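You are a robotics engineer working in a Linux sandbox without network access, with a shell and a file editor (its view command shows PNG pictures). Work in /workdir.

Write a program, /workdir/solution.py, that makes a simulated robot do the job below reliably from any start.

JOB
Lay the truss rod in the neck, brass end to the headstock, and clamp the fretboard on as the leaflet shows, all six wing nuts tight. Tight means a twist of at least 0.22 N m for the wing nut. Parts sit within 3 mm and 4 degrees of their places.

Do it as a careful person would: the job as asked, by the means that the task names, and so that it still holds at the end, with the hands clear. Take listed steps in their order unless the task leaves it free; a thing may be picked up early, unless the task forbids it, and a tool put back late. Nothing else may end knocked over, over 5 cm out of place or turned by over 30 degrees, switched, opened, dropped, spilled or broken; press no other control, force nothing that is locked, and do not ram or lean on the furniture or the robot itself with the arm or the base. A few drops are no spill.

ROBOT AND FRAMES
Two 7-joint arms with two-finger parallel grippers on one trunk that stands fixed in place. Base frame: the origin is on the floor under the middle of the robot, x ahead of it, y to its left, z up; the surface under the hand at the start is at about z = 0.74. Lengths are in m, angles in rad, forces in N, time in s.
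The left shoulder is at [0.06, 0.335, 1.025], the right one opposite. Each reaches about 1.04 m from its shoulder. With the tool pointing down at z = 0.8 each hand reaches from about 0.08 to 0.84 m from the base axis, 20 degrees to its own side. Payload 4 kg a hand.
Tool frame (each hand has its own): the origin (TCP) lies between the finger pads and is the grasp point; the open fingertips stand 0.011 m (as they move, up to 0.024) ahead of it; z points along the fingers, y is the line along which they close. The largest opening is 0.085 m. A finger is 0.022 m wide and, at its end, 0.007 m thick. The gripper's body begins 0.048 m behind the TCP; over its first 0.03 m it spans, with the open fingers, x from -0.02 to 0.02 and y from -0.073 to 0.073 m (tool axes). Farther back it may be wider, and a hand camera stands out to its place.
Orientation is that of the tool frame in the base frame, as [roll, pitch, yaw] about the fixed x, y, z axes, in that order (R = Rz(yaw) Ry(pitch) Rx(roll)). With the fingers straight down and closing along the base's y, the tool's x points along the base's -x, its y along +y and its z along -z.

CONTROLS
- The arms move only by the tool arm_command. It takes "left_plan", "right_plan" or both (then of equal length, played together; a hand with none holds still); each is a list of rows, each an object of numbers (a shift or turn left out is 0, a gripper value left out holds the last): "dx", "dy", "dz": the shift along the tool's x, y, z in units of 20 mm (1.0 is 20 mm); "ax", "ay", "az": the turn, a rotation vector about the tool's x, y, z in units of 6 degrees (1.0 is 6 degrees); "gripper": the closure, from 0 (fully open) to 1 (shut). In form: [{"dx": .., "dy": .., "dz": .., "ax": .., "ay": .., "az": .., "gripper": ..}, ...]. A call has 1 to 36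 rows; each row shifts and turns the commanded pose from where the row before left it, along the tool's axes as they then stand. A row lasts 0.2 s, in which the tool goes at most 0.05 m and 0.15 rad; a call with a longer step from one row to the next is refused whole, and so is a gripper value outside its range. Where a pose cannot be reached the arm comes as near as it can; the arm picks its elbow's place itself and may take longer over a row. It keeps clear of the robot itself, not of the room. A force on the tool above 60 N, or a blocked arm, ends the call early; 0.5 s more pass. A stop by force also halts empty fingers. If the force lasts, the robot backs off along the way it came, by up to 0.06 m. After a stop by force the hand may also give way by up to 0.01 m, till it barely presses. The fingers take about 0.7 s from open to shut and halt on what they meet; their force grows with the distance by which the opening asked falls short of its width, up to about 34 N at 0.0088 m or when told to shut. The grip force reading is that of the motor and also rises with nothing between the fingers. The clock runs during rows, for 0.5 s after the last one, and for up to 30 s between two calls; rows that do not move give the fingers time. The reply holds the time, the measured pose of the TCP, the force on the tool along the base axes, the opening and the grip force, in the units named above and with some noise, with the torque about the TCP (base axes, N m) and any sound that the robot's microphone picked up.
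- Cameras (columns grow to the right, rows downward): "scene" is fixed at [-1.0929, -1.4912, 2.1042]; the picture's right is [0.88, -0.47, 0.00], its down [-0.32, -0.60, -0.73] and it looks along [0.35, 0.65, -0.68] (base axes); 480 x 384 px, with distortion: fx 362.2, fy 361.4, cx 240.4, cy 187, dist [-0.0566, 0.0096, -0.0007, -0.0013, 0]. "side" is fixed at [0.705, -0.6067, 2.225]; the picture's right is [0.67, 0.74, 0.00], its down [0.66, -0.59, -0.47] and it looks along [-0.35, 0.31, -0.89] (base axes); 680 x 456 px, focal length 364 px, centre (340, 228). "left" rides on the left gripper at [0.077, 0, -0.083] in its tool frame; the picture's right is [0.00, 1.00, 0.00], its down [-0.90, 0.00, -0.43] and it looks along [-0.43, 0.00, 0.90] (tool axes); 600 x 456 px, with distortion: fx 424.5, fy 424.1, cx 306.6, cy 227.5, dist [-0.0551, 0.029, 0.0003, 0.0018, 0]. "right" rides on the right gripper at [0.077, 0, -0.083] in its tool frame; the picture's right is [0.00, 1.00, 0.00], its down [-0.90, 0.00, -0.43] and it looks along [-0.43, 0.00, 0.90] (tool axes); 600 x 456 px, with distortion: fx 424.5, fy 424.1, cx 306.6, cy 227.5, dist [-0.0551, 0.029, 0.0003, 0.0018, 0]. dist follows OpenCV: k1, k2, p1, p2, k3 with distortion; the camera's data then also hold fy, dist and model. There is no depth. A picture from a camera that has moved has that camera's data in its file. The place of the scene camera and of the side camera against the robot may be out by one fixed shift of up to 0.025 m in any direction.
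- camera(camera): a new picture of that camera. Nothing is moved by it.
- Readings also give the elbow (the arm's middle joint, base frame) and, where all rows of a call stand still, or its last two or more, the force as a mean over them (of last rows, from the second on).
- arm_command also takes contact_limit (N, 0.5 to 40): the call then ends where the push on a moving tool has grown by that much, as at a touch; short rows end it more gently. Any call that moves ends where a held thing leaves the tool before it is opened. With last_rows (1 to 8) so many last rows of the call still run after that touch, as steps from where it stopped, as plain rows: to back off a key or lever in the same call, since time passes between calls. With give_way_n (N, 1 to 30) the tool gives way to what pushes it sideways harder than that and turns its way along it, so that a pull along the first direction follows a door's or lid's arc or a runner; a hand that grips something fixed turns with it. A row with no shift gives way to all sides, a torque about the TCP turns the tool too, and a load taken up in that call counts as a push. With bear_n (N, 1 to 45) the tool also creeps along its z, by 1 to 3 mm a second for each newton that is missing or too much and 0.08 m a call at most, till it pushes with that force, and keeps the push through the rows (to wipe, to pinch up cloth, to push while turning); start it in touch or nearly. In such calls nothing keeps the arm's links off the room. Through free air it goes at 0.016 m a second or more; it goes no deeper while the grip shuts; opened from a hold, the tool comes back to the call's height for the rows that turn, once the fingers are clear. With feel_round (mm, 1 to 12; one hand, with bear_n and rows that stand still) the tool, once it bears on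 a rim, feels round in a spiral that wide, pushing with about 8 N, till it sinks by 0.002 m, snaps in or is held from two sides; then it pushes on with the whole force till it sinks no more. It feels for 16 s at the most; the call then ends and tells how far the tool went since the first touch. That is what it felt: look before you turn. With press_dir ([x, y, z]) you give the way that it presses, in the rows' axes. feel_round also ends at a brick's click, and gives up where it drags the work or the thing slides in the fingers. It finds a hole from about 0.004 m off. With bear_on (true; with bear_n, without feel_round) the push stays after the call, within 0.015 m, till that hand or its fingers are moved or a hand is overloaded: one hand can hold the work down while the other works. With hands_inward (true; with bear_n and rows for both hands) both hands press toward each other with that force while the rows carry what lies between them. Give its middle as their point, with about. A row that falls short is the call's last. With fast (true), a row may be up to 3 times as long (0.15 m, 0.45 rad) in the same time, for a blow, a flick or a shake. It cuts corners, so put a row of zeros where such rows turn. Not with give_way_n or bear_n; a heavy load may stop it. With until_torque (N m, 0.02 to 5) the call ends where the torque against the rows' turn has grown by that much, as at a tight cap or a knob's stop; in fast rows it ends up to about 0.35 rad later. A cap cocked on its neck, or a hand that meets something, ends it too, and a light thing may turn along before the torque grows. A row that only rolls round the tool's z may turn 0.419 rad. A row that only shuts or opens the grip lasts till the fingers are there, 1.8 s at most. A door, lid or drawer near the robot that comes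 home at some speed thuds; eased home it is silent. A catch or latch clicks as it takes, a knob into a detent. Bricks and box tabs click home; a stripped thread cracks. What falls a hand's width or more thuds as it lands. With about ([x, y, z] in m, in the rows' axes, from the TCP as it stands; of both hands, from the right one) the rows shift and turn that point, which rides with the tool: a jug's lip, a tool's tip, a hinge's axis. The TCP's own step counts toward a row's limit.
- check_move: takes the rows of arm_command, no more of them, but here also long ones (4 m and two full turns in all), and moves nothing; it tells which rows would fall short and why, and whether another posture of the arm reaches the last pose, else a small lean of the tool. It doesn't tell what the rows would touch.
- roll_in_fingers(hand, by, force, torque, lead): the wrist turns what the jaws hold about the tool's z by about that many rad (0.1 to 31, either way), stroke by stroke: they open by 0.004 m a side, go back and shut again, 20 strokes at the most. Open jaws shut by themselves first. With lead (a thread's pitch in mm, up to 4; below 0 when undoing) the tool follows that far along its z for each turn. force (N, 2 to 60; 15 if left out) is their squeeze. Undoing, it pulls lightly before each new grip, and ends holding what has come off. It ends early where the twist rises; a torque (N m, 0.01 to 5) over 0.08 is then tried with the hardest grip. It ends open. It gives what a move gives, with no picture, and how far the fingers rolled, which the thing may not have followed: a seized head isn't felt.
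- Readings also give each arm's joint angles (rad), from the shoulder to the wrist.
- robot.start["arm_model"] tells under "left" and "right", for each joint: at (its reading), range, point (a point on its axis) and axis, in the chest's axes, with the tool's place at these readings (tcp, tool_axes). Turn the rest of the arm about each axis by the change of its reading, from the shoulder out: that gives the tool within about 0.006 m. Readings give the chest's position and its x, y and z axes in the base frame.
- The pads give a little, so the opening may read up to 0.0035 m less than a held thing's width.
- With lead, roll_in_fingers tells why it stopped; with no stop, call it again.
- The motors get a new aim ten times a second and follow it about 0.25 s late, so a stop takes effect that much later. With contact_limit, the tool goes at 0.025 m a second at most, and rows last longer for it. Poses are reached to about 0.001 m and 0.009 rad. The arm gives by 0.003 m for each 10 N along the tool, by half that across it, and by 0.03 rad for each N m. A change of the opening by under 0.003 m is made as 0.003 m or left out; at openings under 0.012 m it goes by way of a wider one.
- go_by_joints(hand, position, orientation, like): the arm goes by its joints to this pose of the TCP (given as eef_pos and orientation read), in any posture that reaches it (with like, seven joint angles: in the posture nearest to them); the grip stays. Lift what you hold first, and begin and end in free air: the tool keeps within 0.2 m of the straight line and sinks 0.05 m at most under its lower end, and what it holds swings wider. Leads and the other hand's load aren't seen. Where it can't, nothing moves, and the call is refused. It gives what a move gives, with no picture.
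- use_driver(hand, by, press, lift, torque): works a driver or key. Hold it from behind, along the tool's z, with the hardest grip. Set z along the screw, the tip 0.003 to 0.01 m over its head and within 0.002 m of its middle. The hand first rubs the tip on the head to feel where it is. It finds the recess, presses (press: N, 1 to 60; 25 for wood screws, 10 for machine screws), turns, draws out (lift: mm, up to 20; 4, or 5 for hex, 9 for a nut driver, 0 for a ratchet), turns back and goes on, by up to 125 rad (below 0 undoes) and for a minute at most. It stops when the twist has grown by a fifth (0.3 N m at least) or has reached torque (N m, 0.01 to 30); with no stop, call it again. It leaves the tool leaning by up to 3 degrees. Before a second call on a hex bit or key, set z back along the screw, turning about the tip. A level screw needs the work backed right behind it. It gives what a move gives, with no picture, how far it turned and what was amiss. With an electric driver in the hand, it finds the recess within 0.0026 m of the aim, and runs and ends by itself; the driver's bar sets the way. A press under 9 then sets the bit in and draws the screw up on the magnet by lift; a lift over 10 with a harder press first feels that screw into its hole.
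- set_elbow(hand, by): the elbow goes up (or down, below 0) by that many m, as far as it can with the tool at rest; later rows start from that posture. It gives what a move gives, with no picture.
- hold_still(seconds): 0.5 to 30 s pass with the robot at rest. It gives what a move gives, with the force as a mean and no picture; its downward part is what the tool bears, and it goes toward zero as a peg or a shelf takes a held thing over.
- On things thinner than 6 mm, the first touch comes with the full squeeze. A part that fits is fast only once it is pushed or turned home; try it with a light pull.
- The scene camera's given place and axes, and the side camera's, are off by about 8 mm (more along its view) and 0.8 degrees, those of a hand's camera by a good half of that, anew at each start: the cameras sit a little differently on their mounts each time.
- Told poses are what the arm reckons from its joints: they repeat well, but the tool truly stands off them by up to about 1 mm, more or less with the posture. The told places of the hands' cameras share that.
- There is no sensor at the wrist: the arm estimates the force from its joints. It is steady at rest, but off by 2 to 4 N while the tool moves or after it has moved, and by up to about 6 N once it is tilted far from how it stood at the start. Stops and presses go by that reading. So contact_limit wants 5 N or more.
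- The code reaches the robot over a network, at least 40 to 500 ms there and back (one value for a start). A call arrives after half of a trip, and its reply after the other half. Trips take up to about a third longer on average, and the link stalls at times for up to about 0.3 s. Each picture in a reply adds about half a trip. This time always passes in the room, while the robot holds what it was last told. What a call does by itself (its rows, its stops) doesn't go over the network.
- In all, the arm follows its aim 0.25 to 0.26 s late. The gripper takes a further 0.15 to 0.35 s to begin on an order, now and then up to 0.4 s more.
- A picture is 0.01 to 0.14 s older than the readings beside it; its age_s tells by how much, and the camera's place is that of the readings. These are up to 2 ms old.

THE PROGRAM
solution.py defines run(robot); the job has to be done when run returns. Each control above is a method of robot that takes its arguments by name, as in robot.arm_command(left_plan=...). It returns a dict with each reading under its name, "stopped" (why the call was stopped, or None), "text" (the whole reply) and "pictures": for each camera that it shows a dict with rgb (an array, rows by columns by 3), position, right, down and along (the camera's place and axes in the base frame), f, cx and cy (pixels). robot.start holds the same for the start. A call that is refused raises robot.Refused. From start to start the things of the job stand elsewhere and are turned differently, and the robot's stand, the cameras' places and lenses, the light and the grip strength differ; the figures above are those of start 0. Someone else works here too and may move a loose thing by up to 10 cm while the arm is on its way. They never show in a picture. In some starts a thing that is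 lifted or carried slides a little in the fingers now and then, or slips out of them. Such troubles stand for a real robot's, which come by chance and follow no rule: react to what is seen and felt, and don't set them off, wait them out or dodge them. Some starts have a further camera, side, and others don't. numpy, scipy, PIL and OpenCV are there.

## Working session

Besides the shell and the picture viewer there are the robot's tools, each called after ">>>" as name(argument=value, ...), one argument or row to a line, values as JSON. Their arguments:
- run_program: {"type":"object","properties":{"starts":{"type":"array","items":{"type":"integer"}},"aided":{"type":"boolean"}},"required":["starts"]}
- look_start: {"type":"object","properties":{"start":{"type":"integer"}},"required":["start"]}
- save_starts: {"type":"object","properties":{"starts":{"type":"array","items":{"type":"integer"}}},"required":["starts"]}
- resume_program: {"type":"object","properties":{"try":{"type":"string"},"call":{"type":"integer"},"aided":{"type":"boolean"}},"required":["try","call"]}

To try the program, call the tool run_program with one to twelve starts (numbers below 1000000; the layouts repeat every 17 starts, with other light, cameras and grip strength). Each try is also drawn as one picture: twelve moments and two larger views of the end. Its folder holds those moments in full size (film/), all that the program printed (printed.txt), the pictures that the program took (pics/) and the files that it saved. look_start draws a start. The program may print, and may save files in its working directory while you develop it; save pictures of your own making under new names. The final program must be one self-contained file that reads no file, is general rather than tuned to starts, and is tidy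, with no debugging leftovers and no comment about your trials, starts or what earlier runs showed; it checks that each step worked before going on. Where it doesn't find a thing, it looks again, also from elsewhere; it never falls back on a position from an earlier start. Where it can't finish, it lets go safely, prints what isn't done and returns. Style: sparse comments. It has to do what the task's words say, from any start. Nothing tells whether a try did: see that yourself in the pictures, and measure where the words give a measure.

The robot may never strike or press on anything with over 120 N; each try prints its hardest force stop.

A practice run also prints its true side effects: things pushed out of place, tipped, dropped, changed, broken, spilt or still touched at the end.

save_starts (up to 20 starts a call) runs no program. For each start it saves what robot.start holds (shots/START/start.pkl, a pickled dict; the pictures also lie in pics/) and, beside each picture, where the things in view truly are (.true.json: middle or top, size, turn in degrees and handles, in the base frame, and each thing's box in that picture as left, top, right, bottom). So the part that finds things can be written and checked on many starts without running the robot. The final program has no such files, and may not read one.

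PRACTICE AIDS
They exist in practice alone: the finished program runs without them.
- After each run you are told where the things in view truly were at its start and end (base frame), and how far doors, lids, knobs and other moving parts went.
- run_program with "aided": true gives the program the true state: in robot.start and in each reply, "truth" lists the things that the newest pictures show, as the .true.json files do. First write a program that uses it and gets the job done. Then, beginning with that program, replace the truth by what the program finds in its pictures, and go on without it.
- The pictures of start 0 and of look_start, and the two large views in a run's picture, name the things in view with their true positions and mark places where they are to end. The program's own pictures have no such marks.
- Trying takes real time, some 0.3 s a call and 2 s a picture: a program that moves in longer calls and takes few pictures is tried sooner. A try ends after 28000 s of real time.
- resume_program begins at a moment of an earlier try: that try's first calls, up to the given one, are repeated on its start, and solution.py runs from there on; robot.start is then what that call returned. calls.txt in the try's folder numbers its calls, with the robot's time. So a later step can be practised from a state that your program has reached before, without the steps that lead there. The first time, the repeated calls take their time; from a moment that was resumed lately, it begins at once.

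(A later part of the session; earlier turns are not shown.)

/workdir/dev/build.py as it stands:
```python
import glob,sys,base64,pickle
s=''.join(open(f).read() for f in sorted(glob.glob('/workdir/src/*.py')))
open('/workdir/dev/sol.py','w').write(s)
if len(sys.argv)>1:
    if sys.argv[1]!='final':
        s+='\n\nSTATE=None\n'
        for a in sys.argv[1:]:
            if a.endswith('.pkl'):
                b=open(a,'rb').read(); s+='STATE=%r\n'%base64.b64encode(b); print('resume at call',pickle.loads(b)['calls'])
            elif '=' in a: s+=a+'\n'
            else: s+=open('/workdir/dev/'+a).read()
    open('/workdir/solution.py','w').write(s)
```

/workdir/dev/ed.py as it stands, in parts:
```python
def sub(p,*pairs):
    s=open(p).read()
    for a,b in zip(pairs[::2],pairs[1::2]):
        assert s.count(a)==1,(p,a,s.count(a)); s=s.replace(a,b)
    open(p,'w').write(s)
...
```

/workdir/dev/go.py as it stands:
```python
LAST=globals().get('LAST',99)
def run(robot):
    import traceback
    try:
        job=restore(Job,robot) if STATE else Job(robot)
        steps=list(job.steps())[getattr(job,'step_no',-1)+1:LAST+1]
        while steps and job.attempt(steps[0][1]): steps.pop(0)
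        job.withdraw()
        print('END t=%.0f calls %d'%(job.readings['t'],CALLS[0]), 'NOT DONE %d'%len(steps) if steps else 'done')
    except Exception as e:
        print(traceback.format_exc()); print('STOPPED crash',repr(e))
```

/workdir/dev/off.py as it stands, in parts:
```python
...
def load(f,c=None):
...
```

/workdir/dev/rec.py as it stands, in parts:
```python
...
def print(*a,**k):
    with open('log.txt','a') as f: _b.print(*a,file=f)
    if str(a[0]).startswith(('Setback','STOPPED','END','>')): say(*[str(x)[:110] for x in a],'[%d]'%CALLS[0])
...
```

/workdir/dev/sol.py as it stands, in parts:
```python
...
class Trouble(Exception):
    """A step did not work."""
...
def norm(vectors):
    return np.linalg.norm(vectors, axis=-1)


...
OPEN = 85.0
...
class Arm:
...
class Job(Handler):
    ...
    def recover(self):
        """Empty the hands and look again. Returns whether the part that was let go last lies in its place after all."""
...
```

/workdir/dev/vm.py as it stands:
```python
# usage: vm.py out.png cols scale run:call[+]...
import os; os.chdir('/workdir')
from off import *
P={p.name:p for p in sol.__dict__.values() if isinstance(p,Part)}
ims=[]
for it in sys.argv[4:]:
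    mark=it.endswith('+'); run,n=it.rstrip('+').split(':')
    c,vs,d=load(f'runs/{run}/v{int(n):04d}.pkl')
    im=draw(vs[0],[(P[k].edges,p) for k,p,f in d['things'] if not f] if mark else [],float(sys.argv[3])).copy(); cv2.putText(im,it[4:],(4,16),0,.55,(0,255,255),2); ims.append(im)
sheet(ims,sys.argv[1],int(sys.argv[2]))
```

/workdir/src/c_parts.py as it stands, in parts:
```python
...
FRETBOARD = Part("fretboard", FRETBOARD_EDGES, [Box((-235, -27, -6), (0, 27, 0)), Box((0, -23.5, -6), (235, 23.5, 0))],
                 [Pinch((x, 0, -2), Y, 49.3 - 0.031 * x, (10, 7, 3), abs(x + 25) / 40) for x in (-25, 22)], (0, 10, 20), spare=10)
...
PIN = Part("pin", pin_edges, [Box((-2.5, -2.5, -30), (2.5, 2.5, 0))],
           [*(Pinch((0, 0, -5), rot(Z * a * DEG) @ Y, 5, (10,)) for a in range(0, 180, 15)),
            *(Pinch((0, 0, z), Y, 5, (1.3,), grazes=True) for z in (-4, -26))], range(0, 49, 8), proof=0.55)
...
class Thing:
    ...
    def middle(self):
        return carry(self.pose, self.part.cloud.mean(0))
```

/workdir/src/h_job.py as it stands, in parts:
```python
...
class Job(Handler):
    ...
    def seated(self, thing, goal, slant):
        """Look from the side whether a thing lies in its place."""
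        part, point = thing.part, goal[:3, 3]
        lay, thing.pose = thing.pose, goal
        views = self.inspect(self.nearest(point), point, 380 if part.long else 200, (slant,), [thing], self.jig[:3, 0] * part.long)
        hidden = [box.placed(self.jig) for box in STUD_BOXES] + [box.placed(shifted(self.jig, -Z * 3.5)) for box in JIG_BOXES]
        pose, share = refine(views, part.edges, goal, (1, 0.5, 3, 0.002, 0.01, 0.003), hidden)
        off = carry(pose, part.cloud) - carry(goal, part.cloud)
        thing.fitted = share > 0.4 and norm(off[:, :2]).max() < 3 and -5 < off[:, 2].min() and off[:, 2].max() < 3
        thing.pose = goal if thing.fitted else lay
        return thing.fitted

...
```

>>> run_program(
  starts=[3,6,7,10],
)

```text
start 3: the program ran to its end; ended at 522 s after 322 calls; force stops 0; side effects: none; picture: runs/054_start3/film.png
truly, at the start (base frame, m): blue truss rod middle [0.753, 0.327, 0.745], turned -90.0 degrees; slotted rosewood fretboard middle [0.679, 0.334, 0.76], turned -88.0 degrees; long maple caul middle [0.667, -0.153, 0.752], turned -91.0 degrees; brass locating pin middle [0.563, -0.274, 0.766], turned -82.0 degrees; brass locating pin middle [0.571, -0.329, 0.766], turned -82.0 degrees; red clamp bar middle [0.756, 0.029, 0.746], turned 0.0 degrees; red clamp bar middle [0.727, -0.183, 0.746], turned -4.0 degrees; red clamp bar middle [0.818, -0.298, 0.746], turned 138.0 degrees; wing nut middle [0.389, -0.119, 0.748], turned -82.0 degrees; wing nut middle [0.501, -0.237, 0.757], turned -87.0 degrees; wing nut middle [0.514, -0.364, 0.757], turned 114.0 degrees; wing nut middle [0.787, -0.19, 0.748], turned 105.0 degrees; wing nut board middle [0.52, -0.308, 0.75], turned -82.0 degrees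; short brace middle [0.567, -0.564, 0.745], turned 0.0 degrees; neck clamping jig middle [0.557, 0.19, 0.79], turned -90.0 degrees; short brace middle [0.587, -0.608, 0.745], turned 3.0 degrees
truly, at the end (base frame, m): blue truss rod middle [0.557, 0.114, 0.783], turned -90.0 degrees; slotted rosewood fretboard middle [0.558, 0.105, 0.791], turned -90.0 degrees; long maple caul middle [0.557, 0.105, 0.806], turned -90.0 degrees; red clamp bar middle [0.558, -0.045, 0.824], turned 90.0 degrees; red clamp bar middle [0.557, 0.105, 0.824], turned -90.0 degrees; red clamp bar middle [0.557, 0.256, 0.824], turned 90.0 degrees; wing nut middle [0.38, -0.385, 0.748], turned 40.0 degrees; wing nut middle [0.515, -0.366, 0.757], turned 114.0 degrees; short tone bar middle [0.432, -0.608, 0.747], turned 2.0 degrees; long tone bar middle [0.442, -0.652, 0.747], turned -1.0 degrees; red-marked cross brace middle [0.497, -0.698, 0.747], turned 0.0 degrees; black speed knob middle [0.429, 0.811, 0.747], turned -90.0 degrees; black speed knob middle [0.367, 0.823, 0.747], turned -90.0 degrees; wing nut board middle [0.519, -0.308, 0.75], turned -82.0 degrees; hardware board middle [0.562, 0.835, 0.75], turned -90.0 degrees; black speed knob middle [0.429, 0.873, 0.747], turned -90.0 degrees
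> will drop ['caul', 'pin'] [1]
> dropping pin at 8/13 [545. -90. 801.] [116]
Setback: the pin slipped out of the fingers. [117]
> dropping caul at 25/27 [557. 105. 851.] [202]
Setback: the caul slipped out of the fingers. [203]
Setback: the clamp bar is not where it was. [243]
END t=522 calls 322 done [322]

start 6: the program ran to its end; ended at 773 s after 381 calls; force stops 0; side effects: none; picture: runs/054_start6/film.png
truly, at the start (base frame, m): blue truss rod middle [0.76, 0.308, 0.745], turned -93.0 degrees; slotted rosewood fretboard middle [0.683, 0.377, 0.76], turned -87.0 degrees; long maple caul middle [0.67, -0.136, 0.752], turned -90.0 degrees; brass locating pin middle [0.596, -0.236, 0.766], turned -88.0 degrees; brass locating pin middle [0.599, -0.292, 0.766], turned -88.0 degrees; red clamp bar middle [0.754, 0.013, 0.746], turned 8.0 degrees; red clamp bar middle [0.738, -0.172, 0.746], turned -6.0 degrees; red clamp bar middle [0.839, -0.245, 0.746], turned -168.0 degrees; wing nut middle [0.388, -0.08, 0.748], turned -91.0 degrees; wing nut middle [0.776, -0.285, 0.748], turned 43.0 degrees; wing nut middle [0.568, -0.398, 0.748], turned 3.0 degrees; wing nut middle [0.498, -0.395, 0.748], turned 9.0 degrees; wing nut middle [0.355, -0.154, 0.748], turned 99.0 degrees; wing nut middle [0.345, -0.22, 0.748], turned 32.0 degrees; wing nut board middle [0.549, -0.266, 0.75], turned -88.0 degrees; neck clamping jig middle [0.557, 0.19, 0.79], turned -90.0 degrees
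truly, at the end (base frame, m): blue truss rod middle [0.557, 0.114, 0.783], turned -90.0 degrees; slotted rosewood fretboard middle [0.557, 0.105, 0.791], turned -90.0 degrees; long maple caul middle [0.573, 0.062, 0.819], turned -91.0 degrees; brass locating pin middle [0.545, -0.09, 0.792], turned -79.0 degrees; red clamp bar middle [0.754, 0.013, 0.746], turned 8.0 degrees; red clamp bar middle [0.738, -0.172, 0.746], turned -6.0 degrees; red clamp bar middle [0.839, -0.245, 0.746], turned -168.0 degrees; wing nut middle [0.388, -0.08, 0.748], turned -91.0 degrees; wing nut middle [0.776, -0.285, 0.748], turned 43.0 degrees; wing nut middle [0.568, -0.398, 0.748], turned 3.0 degrees; wing nut middle [0.498, -0.395, 0.748], turned 9.0 degrees; wing nut middle [0.355, -0.154, 0.748], turned 99.0 degrees; wing nut middle [0.345, -0.22, 0.748], turned 32.0 degrees; short tone bar middle [0.432, -0.608, 0.747], turned 2.0 degrees; long tone bar middle [0.442, -0.652, 0.747], turned -1.0 degrees; short brace middle [0.567, -0.564, 0.745], turned 0.0 degrees
> will drop ['fretboard', 'caul'] [1]
> dropping fretboard at 28/28 [556. 100. 819.] [149]
Setback: the fretboard slipped out of the fingers. [150]
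> dropping caul at 19/27 [578.  62. 888.] [169]
Setback: the caul slipped out of the fingers. [170]
Setback: the caul is not where it was. [211]
Setback: the caul is not where it was. [233]
Setback: the caul is not where it was. [267]
Setback: the caul is not where it was. [289]
Setback: the caul is not where it was. [323]
Setback: the caul is not where it was. [345]
Setback: the caul is not where it was. [379]
END t=773 calls 381 NOT DONE 4 [381]

start 7: the program ran to its end; ended at 538 s after 282 calls; force stops 0; side effects: none; picture: runs/054_start7/film.png
truly, at the start (base frame, m): blue truss rod middle [0.74, 0.205, 0.745], turned -91.0 degrees; slotted rosewood fretboard middle [0.681, 0.29, 0.76], turned -90.0 degrees; long maple caul middle [0.686, -0.235, 0.752], turned -88.0 degrees; brass locating pin middle [0.6, -0.342, 0.766], turned -90.0 degrees; brass locating pin middle [0.6, -0.398, 0.766], turned -90.0 degrees; red clamp bar middle [0.754, -0.118, 0.746], turned -3.0 degrees; red clamp bar middle [0.839, -0.243, 0.746], turned -89.0 degrees; red clamp bar middle [0.503, -0.522, 0.746], turned -88.0 degrees; wing nut middle [0.309, -0.333, 0.748], turned 27.0 degrees; wing nut middle [0.399, -0.083, 0.748], turned 151.0 degrees; wing nut middle [0.674, -0.524, 0.748], turned -59.0 degrees; wing nut middle [0.783, -0.369, 0.748], turned 70.0 degrees; wing nut middle [0.791, -0.303, 0.748], turned 160.0 degrees; wing nut middle [0.91, -0.29, 0.748], turned -156.0 degrees; neck clamping jig middle [0.557, 0.09, 0.79], turned -90.0 degrees; wing nut board middle [0.552, -0.37, 0.75], turned -90.0 degrees
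truly, at the end (base frame, m): blue truss rod middle [0.557, 0.015, 0.783], turned -90.0 degrees; slotted rosewood fretboard middle [0.556, 0.005, 0.791], turned -90.0 degrees; long maple caul middle [0.556, 0.005, 0.806], turned -90.0 degrees; red clamp bar middle [0.558, -0.144, 0.824], turned -90.0 degrees; red clamp bar middle [0.558, 0.006, 0.824], turned -90.0 degrees; red clamp bar middle [0.558, 0.156, 0.824], turned -90.0 degrees; wing nut middle [0.309, -0.333, 0.748], turned 27.0 degrees; wing nut middle [0.674, -0.524, 0.748], turned -59.0 degrees; wing nut middle [0.783, -0.369, 0.748], turned 70.0 degrees; wing nut middle [0.791, -0.303, 0.748], turned 160.0 degrees; wing nut middle [0.91, -0.29, 0.748], turned -156.0 degrees; short tone bar middle [0.432, -0.708, 0.747], turned 2.0 degrees; short brace middle [0.567, -0.664, 0.745], turned 0.0 degrees; long tone bar middle [0.442, -0.752, 0.747], turned -1.0 degrees; short brace middle [0.587, -0.708, 0.745], turned 3.0 degrees; hardware board middle [0.562, 0.735, 0.75], turned -90.0 degrees
> will drop ['pin', 'truss rod'] [1]
> dropping truss rod at 26/28 [556.  15. 830.] [66]
Setback: the truss rod slipped out of the fingers. [67]
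> dropping pin at 8/9 [ 544. -189.  813.] [89]
Setback: the pin slipped out of the fingers. [90]
END t=538 calls 282 done [282]

start 10: the program ran to its end; ended at 756 s after 359 calls; force stops 0; side effects: none; picture: runs/054_start10/film.png
truly, at the start (base frame, m): blue truss rod middle [0.761, 0.236, 0.745], turned -89.0 degrees; slotted rosewood fretboard middle [0.69, 0.275, 0.76], turned -86.0 degrees; long maple caul middle [0.668, -0.257, 0.752], turned -91.0 degrees; brass locating pin middle [0.582, -0.336, 0.766], turned -87.0 degrees; brass locating pin middle [0.584, -0.392, 0.766], turned -87.0 degrees; red clamp bar middle [0.754, -0.082, 0.746], turned -3.0 degrees; red clamp bar middle [0.919, -0.335, 0.746], turned -35.0 degrees; red clamp bar middle [0.548, -0.504, 0.746], turned 78.0 degrees; wing nut middle [0.409, -0.048, 0.748], turned -178.0 degrees; wing nut middle [0.327, -0.165, 0.748], turned 129.0 degrees; wing nut middle [0.363, -0.305, 0.748], turned 60.0 degrees; wing nut middle [0.797, -0.289, 0.748], turned -64.0 degrees; wing nut middle [0.738, -0.237, 0.748], turned 134.0 degrees; wing nut middle [0.734, -0.329, 0.748], turned -72.0 degrees; neck clamping jig middle [0.557, 0.09, 0.79], turned -90.0 degrees; wing nut board middle [0.535, -0.367, 0.75], turned -87.0 degrees
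truly, at the end (base frame, m): blue truss rod middle [0.557, 0.014, 0.783], turned -90.0 degrees; slotted rosewood fretboard middle [0.638, 0.21, 0.758], turned -90.0 degrees; long maple caul middle [0.668, -0.257, 0.752], turned -91.0 degrees; brass locating pin middle [0.545, -0.19, 0.792], turned -75.0 degrees; brass locating pin middle [0.569, 0.201, 0.792], turned -30.0 degrees; red clamp bar middle [0.754, -0.082, 0.746], turned -3.0 degrees; red clamp bar middle [0.919, -0.335, 0.746], turned -35.0 degrees; red clamp bar middle [0.548, -0.504, 0.746], turned 78.0 degrees; wing nut middle [0.409, -0.048, 0.748], turned -178.0 degrees; wing nut middle [0.327, -0.165, 0.748], turned 129.0 degrees; wing nut middle [0.363, -0.305, 0.748], turned 60.0 degrees; wing nut middle [0.797, -0.289, 0.748], turned -64.0 degrees; wing nut middle [0.738, -0.237, 0.748], turned 134.0 degrees; wing nut middle [0.734, -0.329, 0.748], turned -72.0 degrees; short tone bar middle [0.432, -0.708, 0.747], turned 2.0 degrees; black speed knob middle [0.429, 0.711, 0.747], turned -90.0 degrees
> will drop ['pin', 'fretboard'] [1]
> dropping pin at 1/13 [ 545. -190.  803.] [105]
Setback: the pin slipped out of the fingers. [106]
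> dropping fretboard at 10/28 [659. 208. 891.] [149]
>  SOUND ['heard: thud'] [150]
Setback: the fretboard slipped out of the fingers. [150]
Setback: the fretboard is not where it was. [189]
Setback: the fretboard is not where it was. [211]
Setback: the fretboard is not where it was. [245]
Setback: the fretboard is not where it was. [267]
Setback: the fretboard is not where it was. [301]
Setback: the fretboard is not where it was. [323]
Setback: the fretboard is not where it was. [357]
END t=756 calls 359 NOT DONE 5 [359]
```

```bash
cd /workdir && cat > dev/x6.py <<'E'
# resume after a drop: calibration from the checkpoint, the rest looked up anew
_restore=restore
def restore(cls,robot):
    c=_restore(cls,robot)
    for a in c.arms: a.told_aim=a.told; a.asked=None
    c.recover(); return c
E
python3 dev/build.py LAST=5 rec.py runs/053_start6/ck_04.pkl x6.py go.py; sed -n 268,273p runs/053_start6/calls.txt | cut -c1-150; python3 dev/vm.py out.png 3 0.8 054_start6:211+ 054_start6:208+ 054_start10:189+ 2>&1 | tail -1; ls runs/054_start6/v0{17,18,19,20,21}* runs/054_start10/v01[6-8]* | sed 's/.*start//' | tr '\n' ' '; grep -A12 "dropping caul" runs/054_start6/log.txt | cut -c1-220;  grep -A12 "dropping fret" runs/054_start10/log.txt | cut -c1-220
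```

```text
resume at call 256
268 448.3 s check_move
269 451.5 s arm_command
270 452.9 s arm_command
271 454.4 s arm_command
272 456.2 s arm_command
273 456.4 s check_move
10/v0161.pkl 10/v0164.pkl 10/v0167.pkl 10/v0172.pkl 10/v0175.pkl 10/v0178.pkl 10/v0181.pkl 10/v0186.pkl 10/v0189.pkl 6/v0177.pkl 6/v0180.pkl 6/v0183.pkl 6/v0186.pkl 6/v0189.pkl 6/v0194.pkl 6/v0197.pkl 6/v0200.pkl 6/v0203.pkl 6/v0208.pkl 6/v0211.pkl 6/v0214.pkl 6/v0217.pkl > dropping caul at 19/27 [578.  62. 888.]
Setback: the caul slipped out of the fingers.
   [177] seated caul False share 0.19 off 2.7 [-0.3 -0.5  1.1 -0.4 -0.  -0. ]
   [203] stock boar(553,-265,746) caul(578,62,888) bar(839,-245,745) bar(738,-172,746) bar(754,13,746) nut(567,-397,751) nut(498,-394,751) nut(389,-79,751) nut(776,-284,751) nut(355,-153,751) nut(347,-217,751)
   [211] locate caul False share 0.20 at [578.  62. 888.] moved 0.0
Setback: the caul is not where it was.
   [225] stock boar(554,-265,746) caul(578,62,888) bar(755,13,746) bar(839,-246,746) bar(738,-172,746) nut(569,-397,751) nut(776,-285,751) nut(499,-394,751) nut(346,-219,751) nut(356,-154,751) nut(389,-81,751)
   [233] locate caul False share 0.21 at [578.  62. 888.] moved 0.0
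Setback: the caul is not where it was.
   [259] stock boar(553,-266,745) caul(578,62,888) bar(839,-246,745) bar(738,-172,746) bar(755,13,745) nut(568,-397,751) nut(498,-394,751) nut(389,-79,751) nut(776,-284,751) nut(355,-153,751) nut(346,-218,751)
   [267] locate caul False share 0.21 at [578.  62. 888.] moved 0.0
Setback: the caul is not where it was.
   [281] stock boar(553,-266,746) caul(578,62,888) bar(755,12,746) bar(839,-245,746) bar(738,-172,746) nut(568,-397,751) nut(776,-285,751) nut(499,-394,751) nut(346,-219,751) nut(355,-154,751) nut(389,-80,751)
> dropping fretboard at 10/28 [659. 208. 891.]
>  SOUND ['heard: thud']
Setback: the fretboard slipped out of the fingers.
   [155] seated fretboard False share 0.57 off 6.9 [-0.5 -0.  -6.7  0.   0.   0.1]
   [181] stock boar(538,-366,746) fret(659,208,891) caul(668,-256,751) bar(918,-334,745) bar(547,-504,746) bar(753,-82,746) nut(408,-49,751) nut(737,-237,751) nut(734,-329,751) nut(797,-287,751) nut(325,-165,751) nut(362
   [189] locate fretboard False share 0.11 at [659. 208. 891.] moved 0.0
Setback: the fretboard is not where it was.
   [203] stock boar(538,-366,746) fret(659,208,891) caul(668,-256,751) bar(918,-334,746) bar(547,-504,746) bar(753,-82,746) nut(734,-328,751) nut(737,-237,751) nut(797,-288,751) nut(362,-304,751) nut(326,-166,751) nut(40
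   [211] locate fretboard False share 0.14 at [659. 208. 891.] moved 0.0
Setback: the fretboard is not where it was.
   [237] stock boar(538,-366,746) fret(659,208,891) caul(668,-257,751) bar(918,-334,745) bar(547,-504,746) bar(753,-82,746) nut(409,-49,751) nut(737,-237,751) nut(734,-329,751) nut(797,-287,751) nut(325,-165,751) nut(362
   [245] locate fretboard False share 0.12 at [659. 208. 891.] moved 0.0
Setback: the fretboard is not where it was.
```

>>> resume_program(
  try="053_start6",
  call=270,
)

```text
start 6: the program ran to its end; ended at 576 s after 79 calls; force stops 0; side effects: none; picture: runs/055_start6/film.png
truly, at the start (base frame, m): blue truss rod middle [0.76, 0.308, 0.745], turned -93.0 degrees; slotted rosewood fretboard middle [0.683, 0.377, 0.76], turned -87.0 degrees; long maple caul middle [0.67, -0.136, 0.752], turned -90.0 degrees; brass locating pin middle [0.596, -0.236, 0.766], turned -88.0 degrees; brass locating pin middle [0.599, -0.292, 0.766], turned -88.0 degrees; red clamp bar middle [0.754, 0.013, 0.746], turned 8.0 degrees; red clamp bar middle [0.738, -0.172, 0.746], turned -6.0 degrees; red clamp bar middle [0.839, -0.245, 0.746], turned -168.0 degrees; wing nut middle [0.388, -0.08, 0.748], turned -91.0 degrees; wing nut middle [0.776, -0.285, 0.748], turned 43.0 degrees; wing nut middle [0.568, -0.398, 0.748], turned 3.0 degrees; wing nut middle [0.498, -0.395, 0.748], turned 9.0 degrees; wing nut middle [0.355, -0.154, 0.748], turned 99.0 degrees; wing nut middle [0.345, -0.22, 0.748], turned 32.0 degrees; wing nut board middle [0.549, -0.266, 0.75], turned -88.0 degrees; neck clamping jig middle [0.557, 0.19, 0.79], turned -90.0 degrees
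truly, at the end (base frame, m): blue truss rod middle [0.557, 0.114, 0.783], turned -90.0 degrees; slotted rosewood fretboard middle [0.557, 0.106, 0.791], turned -90.0 degrees; long maple caul middle [0.557, 0.105, 0.806], turned -90.0 degrees; red clamp bar middle [0.754, 0.013, 0.746], turned 8.0 degrees; red clamp bar middle [0.738, -0.172, 0.746], turned -6.0 degrees; red clamp bar middle [0.839, -0.245, 0.746], turned -168.0 degrees; wing nut middle [0.388, -0.08, 0.748], turned -91.0 degrees; wing nut middle [0.776, -0.285, 0.748], turned 43.0 degrees; wing nut middle [0.568, -0.398, 0.748], turned 3.0 degrees; wing nut middle [0.498, -0.395, 0.748], turned 9.0 degrees; wing nut middle [0.355, -0.154, 0.748], turned 99.0 degrees; wing nut middle [0.345, -0.22, 0.748], turned 32.0 degrees; short tone bar middle [0.432, -0.608, 0.747], turned 2.0 degrees; long tone bar middle [0.442, -0.652, 0.747], turned -1.0 degrees; short brace middle [0.567, -0.564, 0.745], turned 0.0 degrees; red-marked cross brace middle [0.497, -0.698, 0.747], turned 0.0 degrees
> drag caul True from [ 665. -108.  750.] to [678. -96. 750.] [296]
END t=576 calls 335 done [335]
```

```bash
cd /workdir && python3 dev/vm.py out.png 2 1.0 054_start6:208 054_start6:177 054_start10:186 054_start10:189 2>&1 | tail -1
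```

```text
(no output)
```

View /workdir/view/out.png

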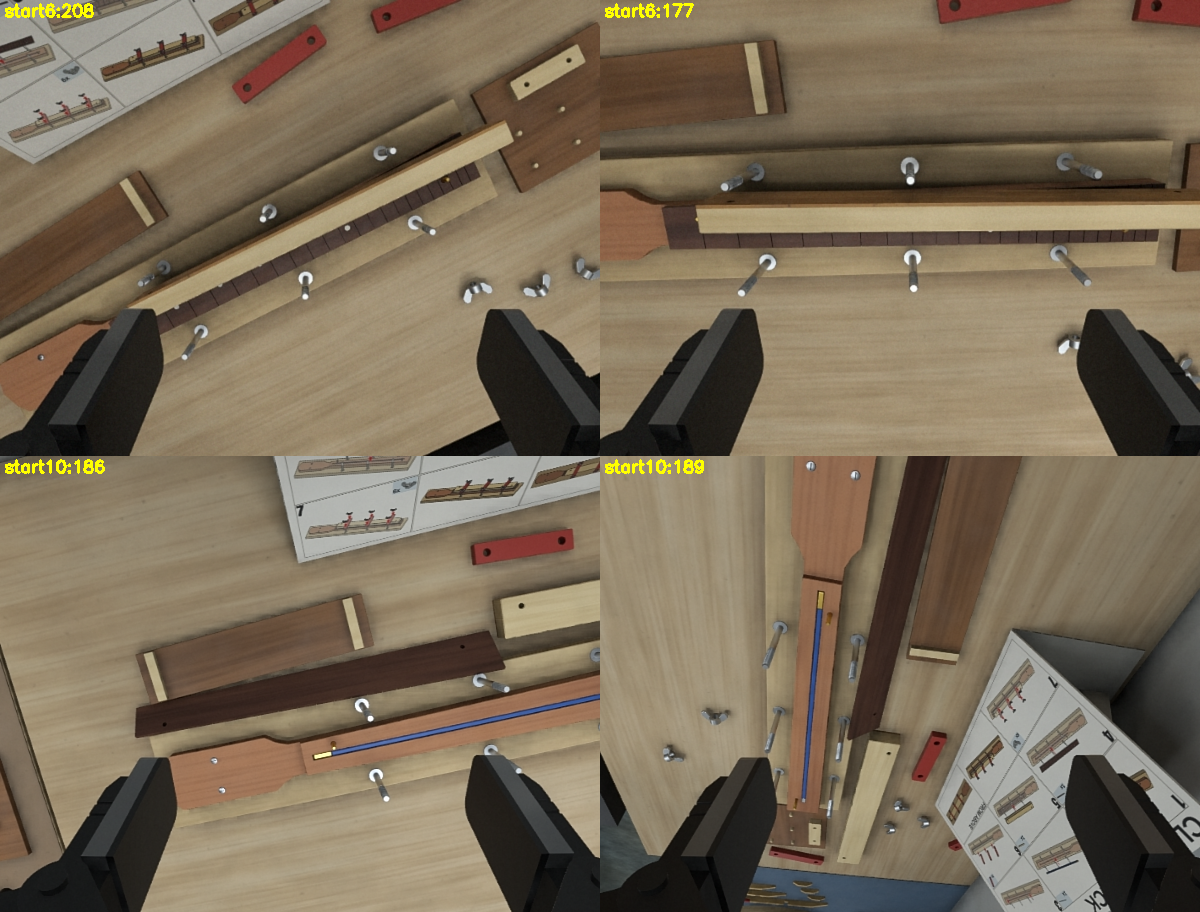

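```bash
cd /workdir && python3 - <<'E'
import sys; sys.path.insert(0,'dev')
from ed import *
sub('src/h_job.py',
'''        thing.fitted = share > 0.4 and norm(off[:, :2]).max() < 3 and -5 < off[:, 2].min() and off[:, 2].max() < 3
''','''        seen = share > (0.7 if part is FRETBOARD else 0.4)  # the bare neck has the fretboard's outline
        thing.fitted = seen and norm(off[:, :2]).max() < 3 and -5 < off[:, 2].min() and off[:, 2].max() < 3
''')
E
python3 dev/build.py LAST=1 rec.py runs/053_start3/ck_00.pkl x6.py go.py
```

```text
resume at call 55
```

>>> resume_program(
  try="053_start3",
  call=67,
)

```text
start 3: the program ran to its end; ended at 259 s after 95 calls; force stops 0; side effects: none; picture: runs/056_start3/film.png
truly, at the start (base frame, m): blue truss rod middle [0.753, 0.327, 0.745], turned -90.0 degrees; slotted rosewood fretboard middle [0.679, 0.334, 0.76], turned -88.0 degrees; long maple caul middle [0.667, -0.153, 0.752], turned -91.0 degrees; brass locating pin middle [0.563, -0.274, 0.766], turned -82.0 degrees; brass locating pin middle [0.571, -0.329, 0.766], turned -82.0 degrees; red clamp bar middle [0.756, 0.029, 0.746], turned 0.0 degrees; red clamp bar middle [0.727, -0.183, 0.746], turned -4.0 degrees; red clamp bar middle [0.818, -0.298, 0.746], turned 138.0 degrees; wing nut middle [0.389, -0.119, 0.748], turned -82.0 degrees; wing nut middle [0.501, -0.237, 0.757], turned -87.0 degrees; wing nut middle [0.514, -0.364, 0.757], turned 114.0 degrees; wing nut middle [0.787, -0.19, 0.748], turned 105.0 degrees; wing nut board middle [0.52, -0.308, 0.75], turned -82.0 degrees; short brace middle [0.567, -0.564, 0.745], turned 0.0 degrees; neck clamping jig middle [0.557, 0.19, 0.79], turned -90.0 degrees;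 short brace middle [0.587, -0.608, 0.745], turned 3.0 degrees
truly, at the end (base frame, m): 
> drag truss rod True from [729. 275. 744.] to [747. 275. 744.] [116]
END t=259 calls 150 done [150]
```

```bash
cd /workdir && cat > dev/x7.py <<'E'
# recovery test: each pin falls once at a random point of its carry
_play3=Arm.play; RNG=np.random.default_rng(); DONE=set()
def _drop(self,poses,opening=None,**o):
    if self.load and self.load.part is PIN and self.cell.step_no not in DONE and not o and norm((poses[-1]-self.aim)[:2,3])>50:
        DONE.add(self.cell.step_no)
        k=RNG.integers(1,max(len(poses)-1,2)); _play3(self,poses[:k])
        print('> dropping pin at %d/%d %s'%(k,len(poses),self.load.middle.round()))
        self.load=None; _play3(self,[self.aim]*2,min(self.opening+8,OPEN))
        raise Trouble('the pin slipped out of the fingers')
    return _play3(self,poses,opening,**o)
Arm.play=_drop
E
python3 dev/build.py LAST=3 rec.py x7.py go.py
```

```text
(no output)
```

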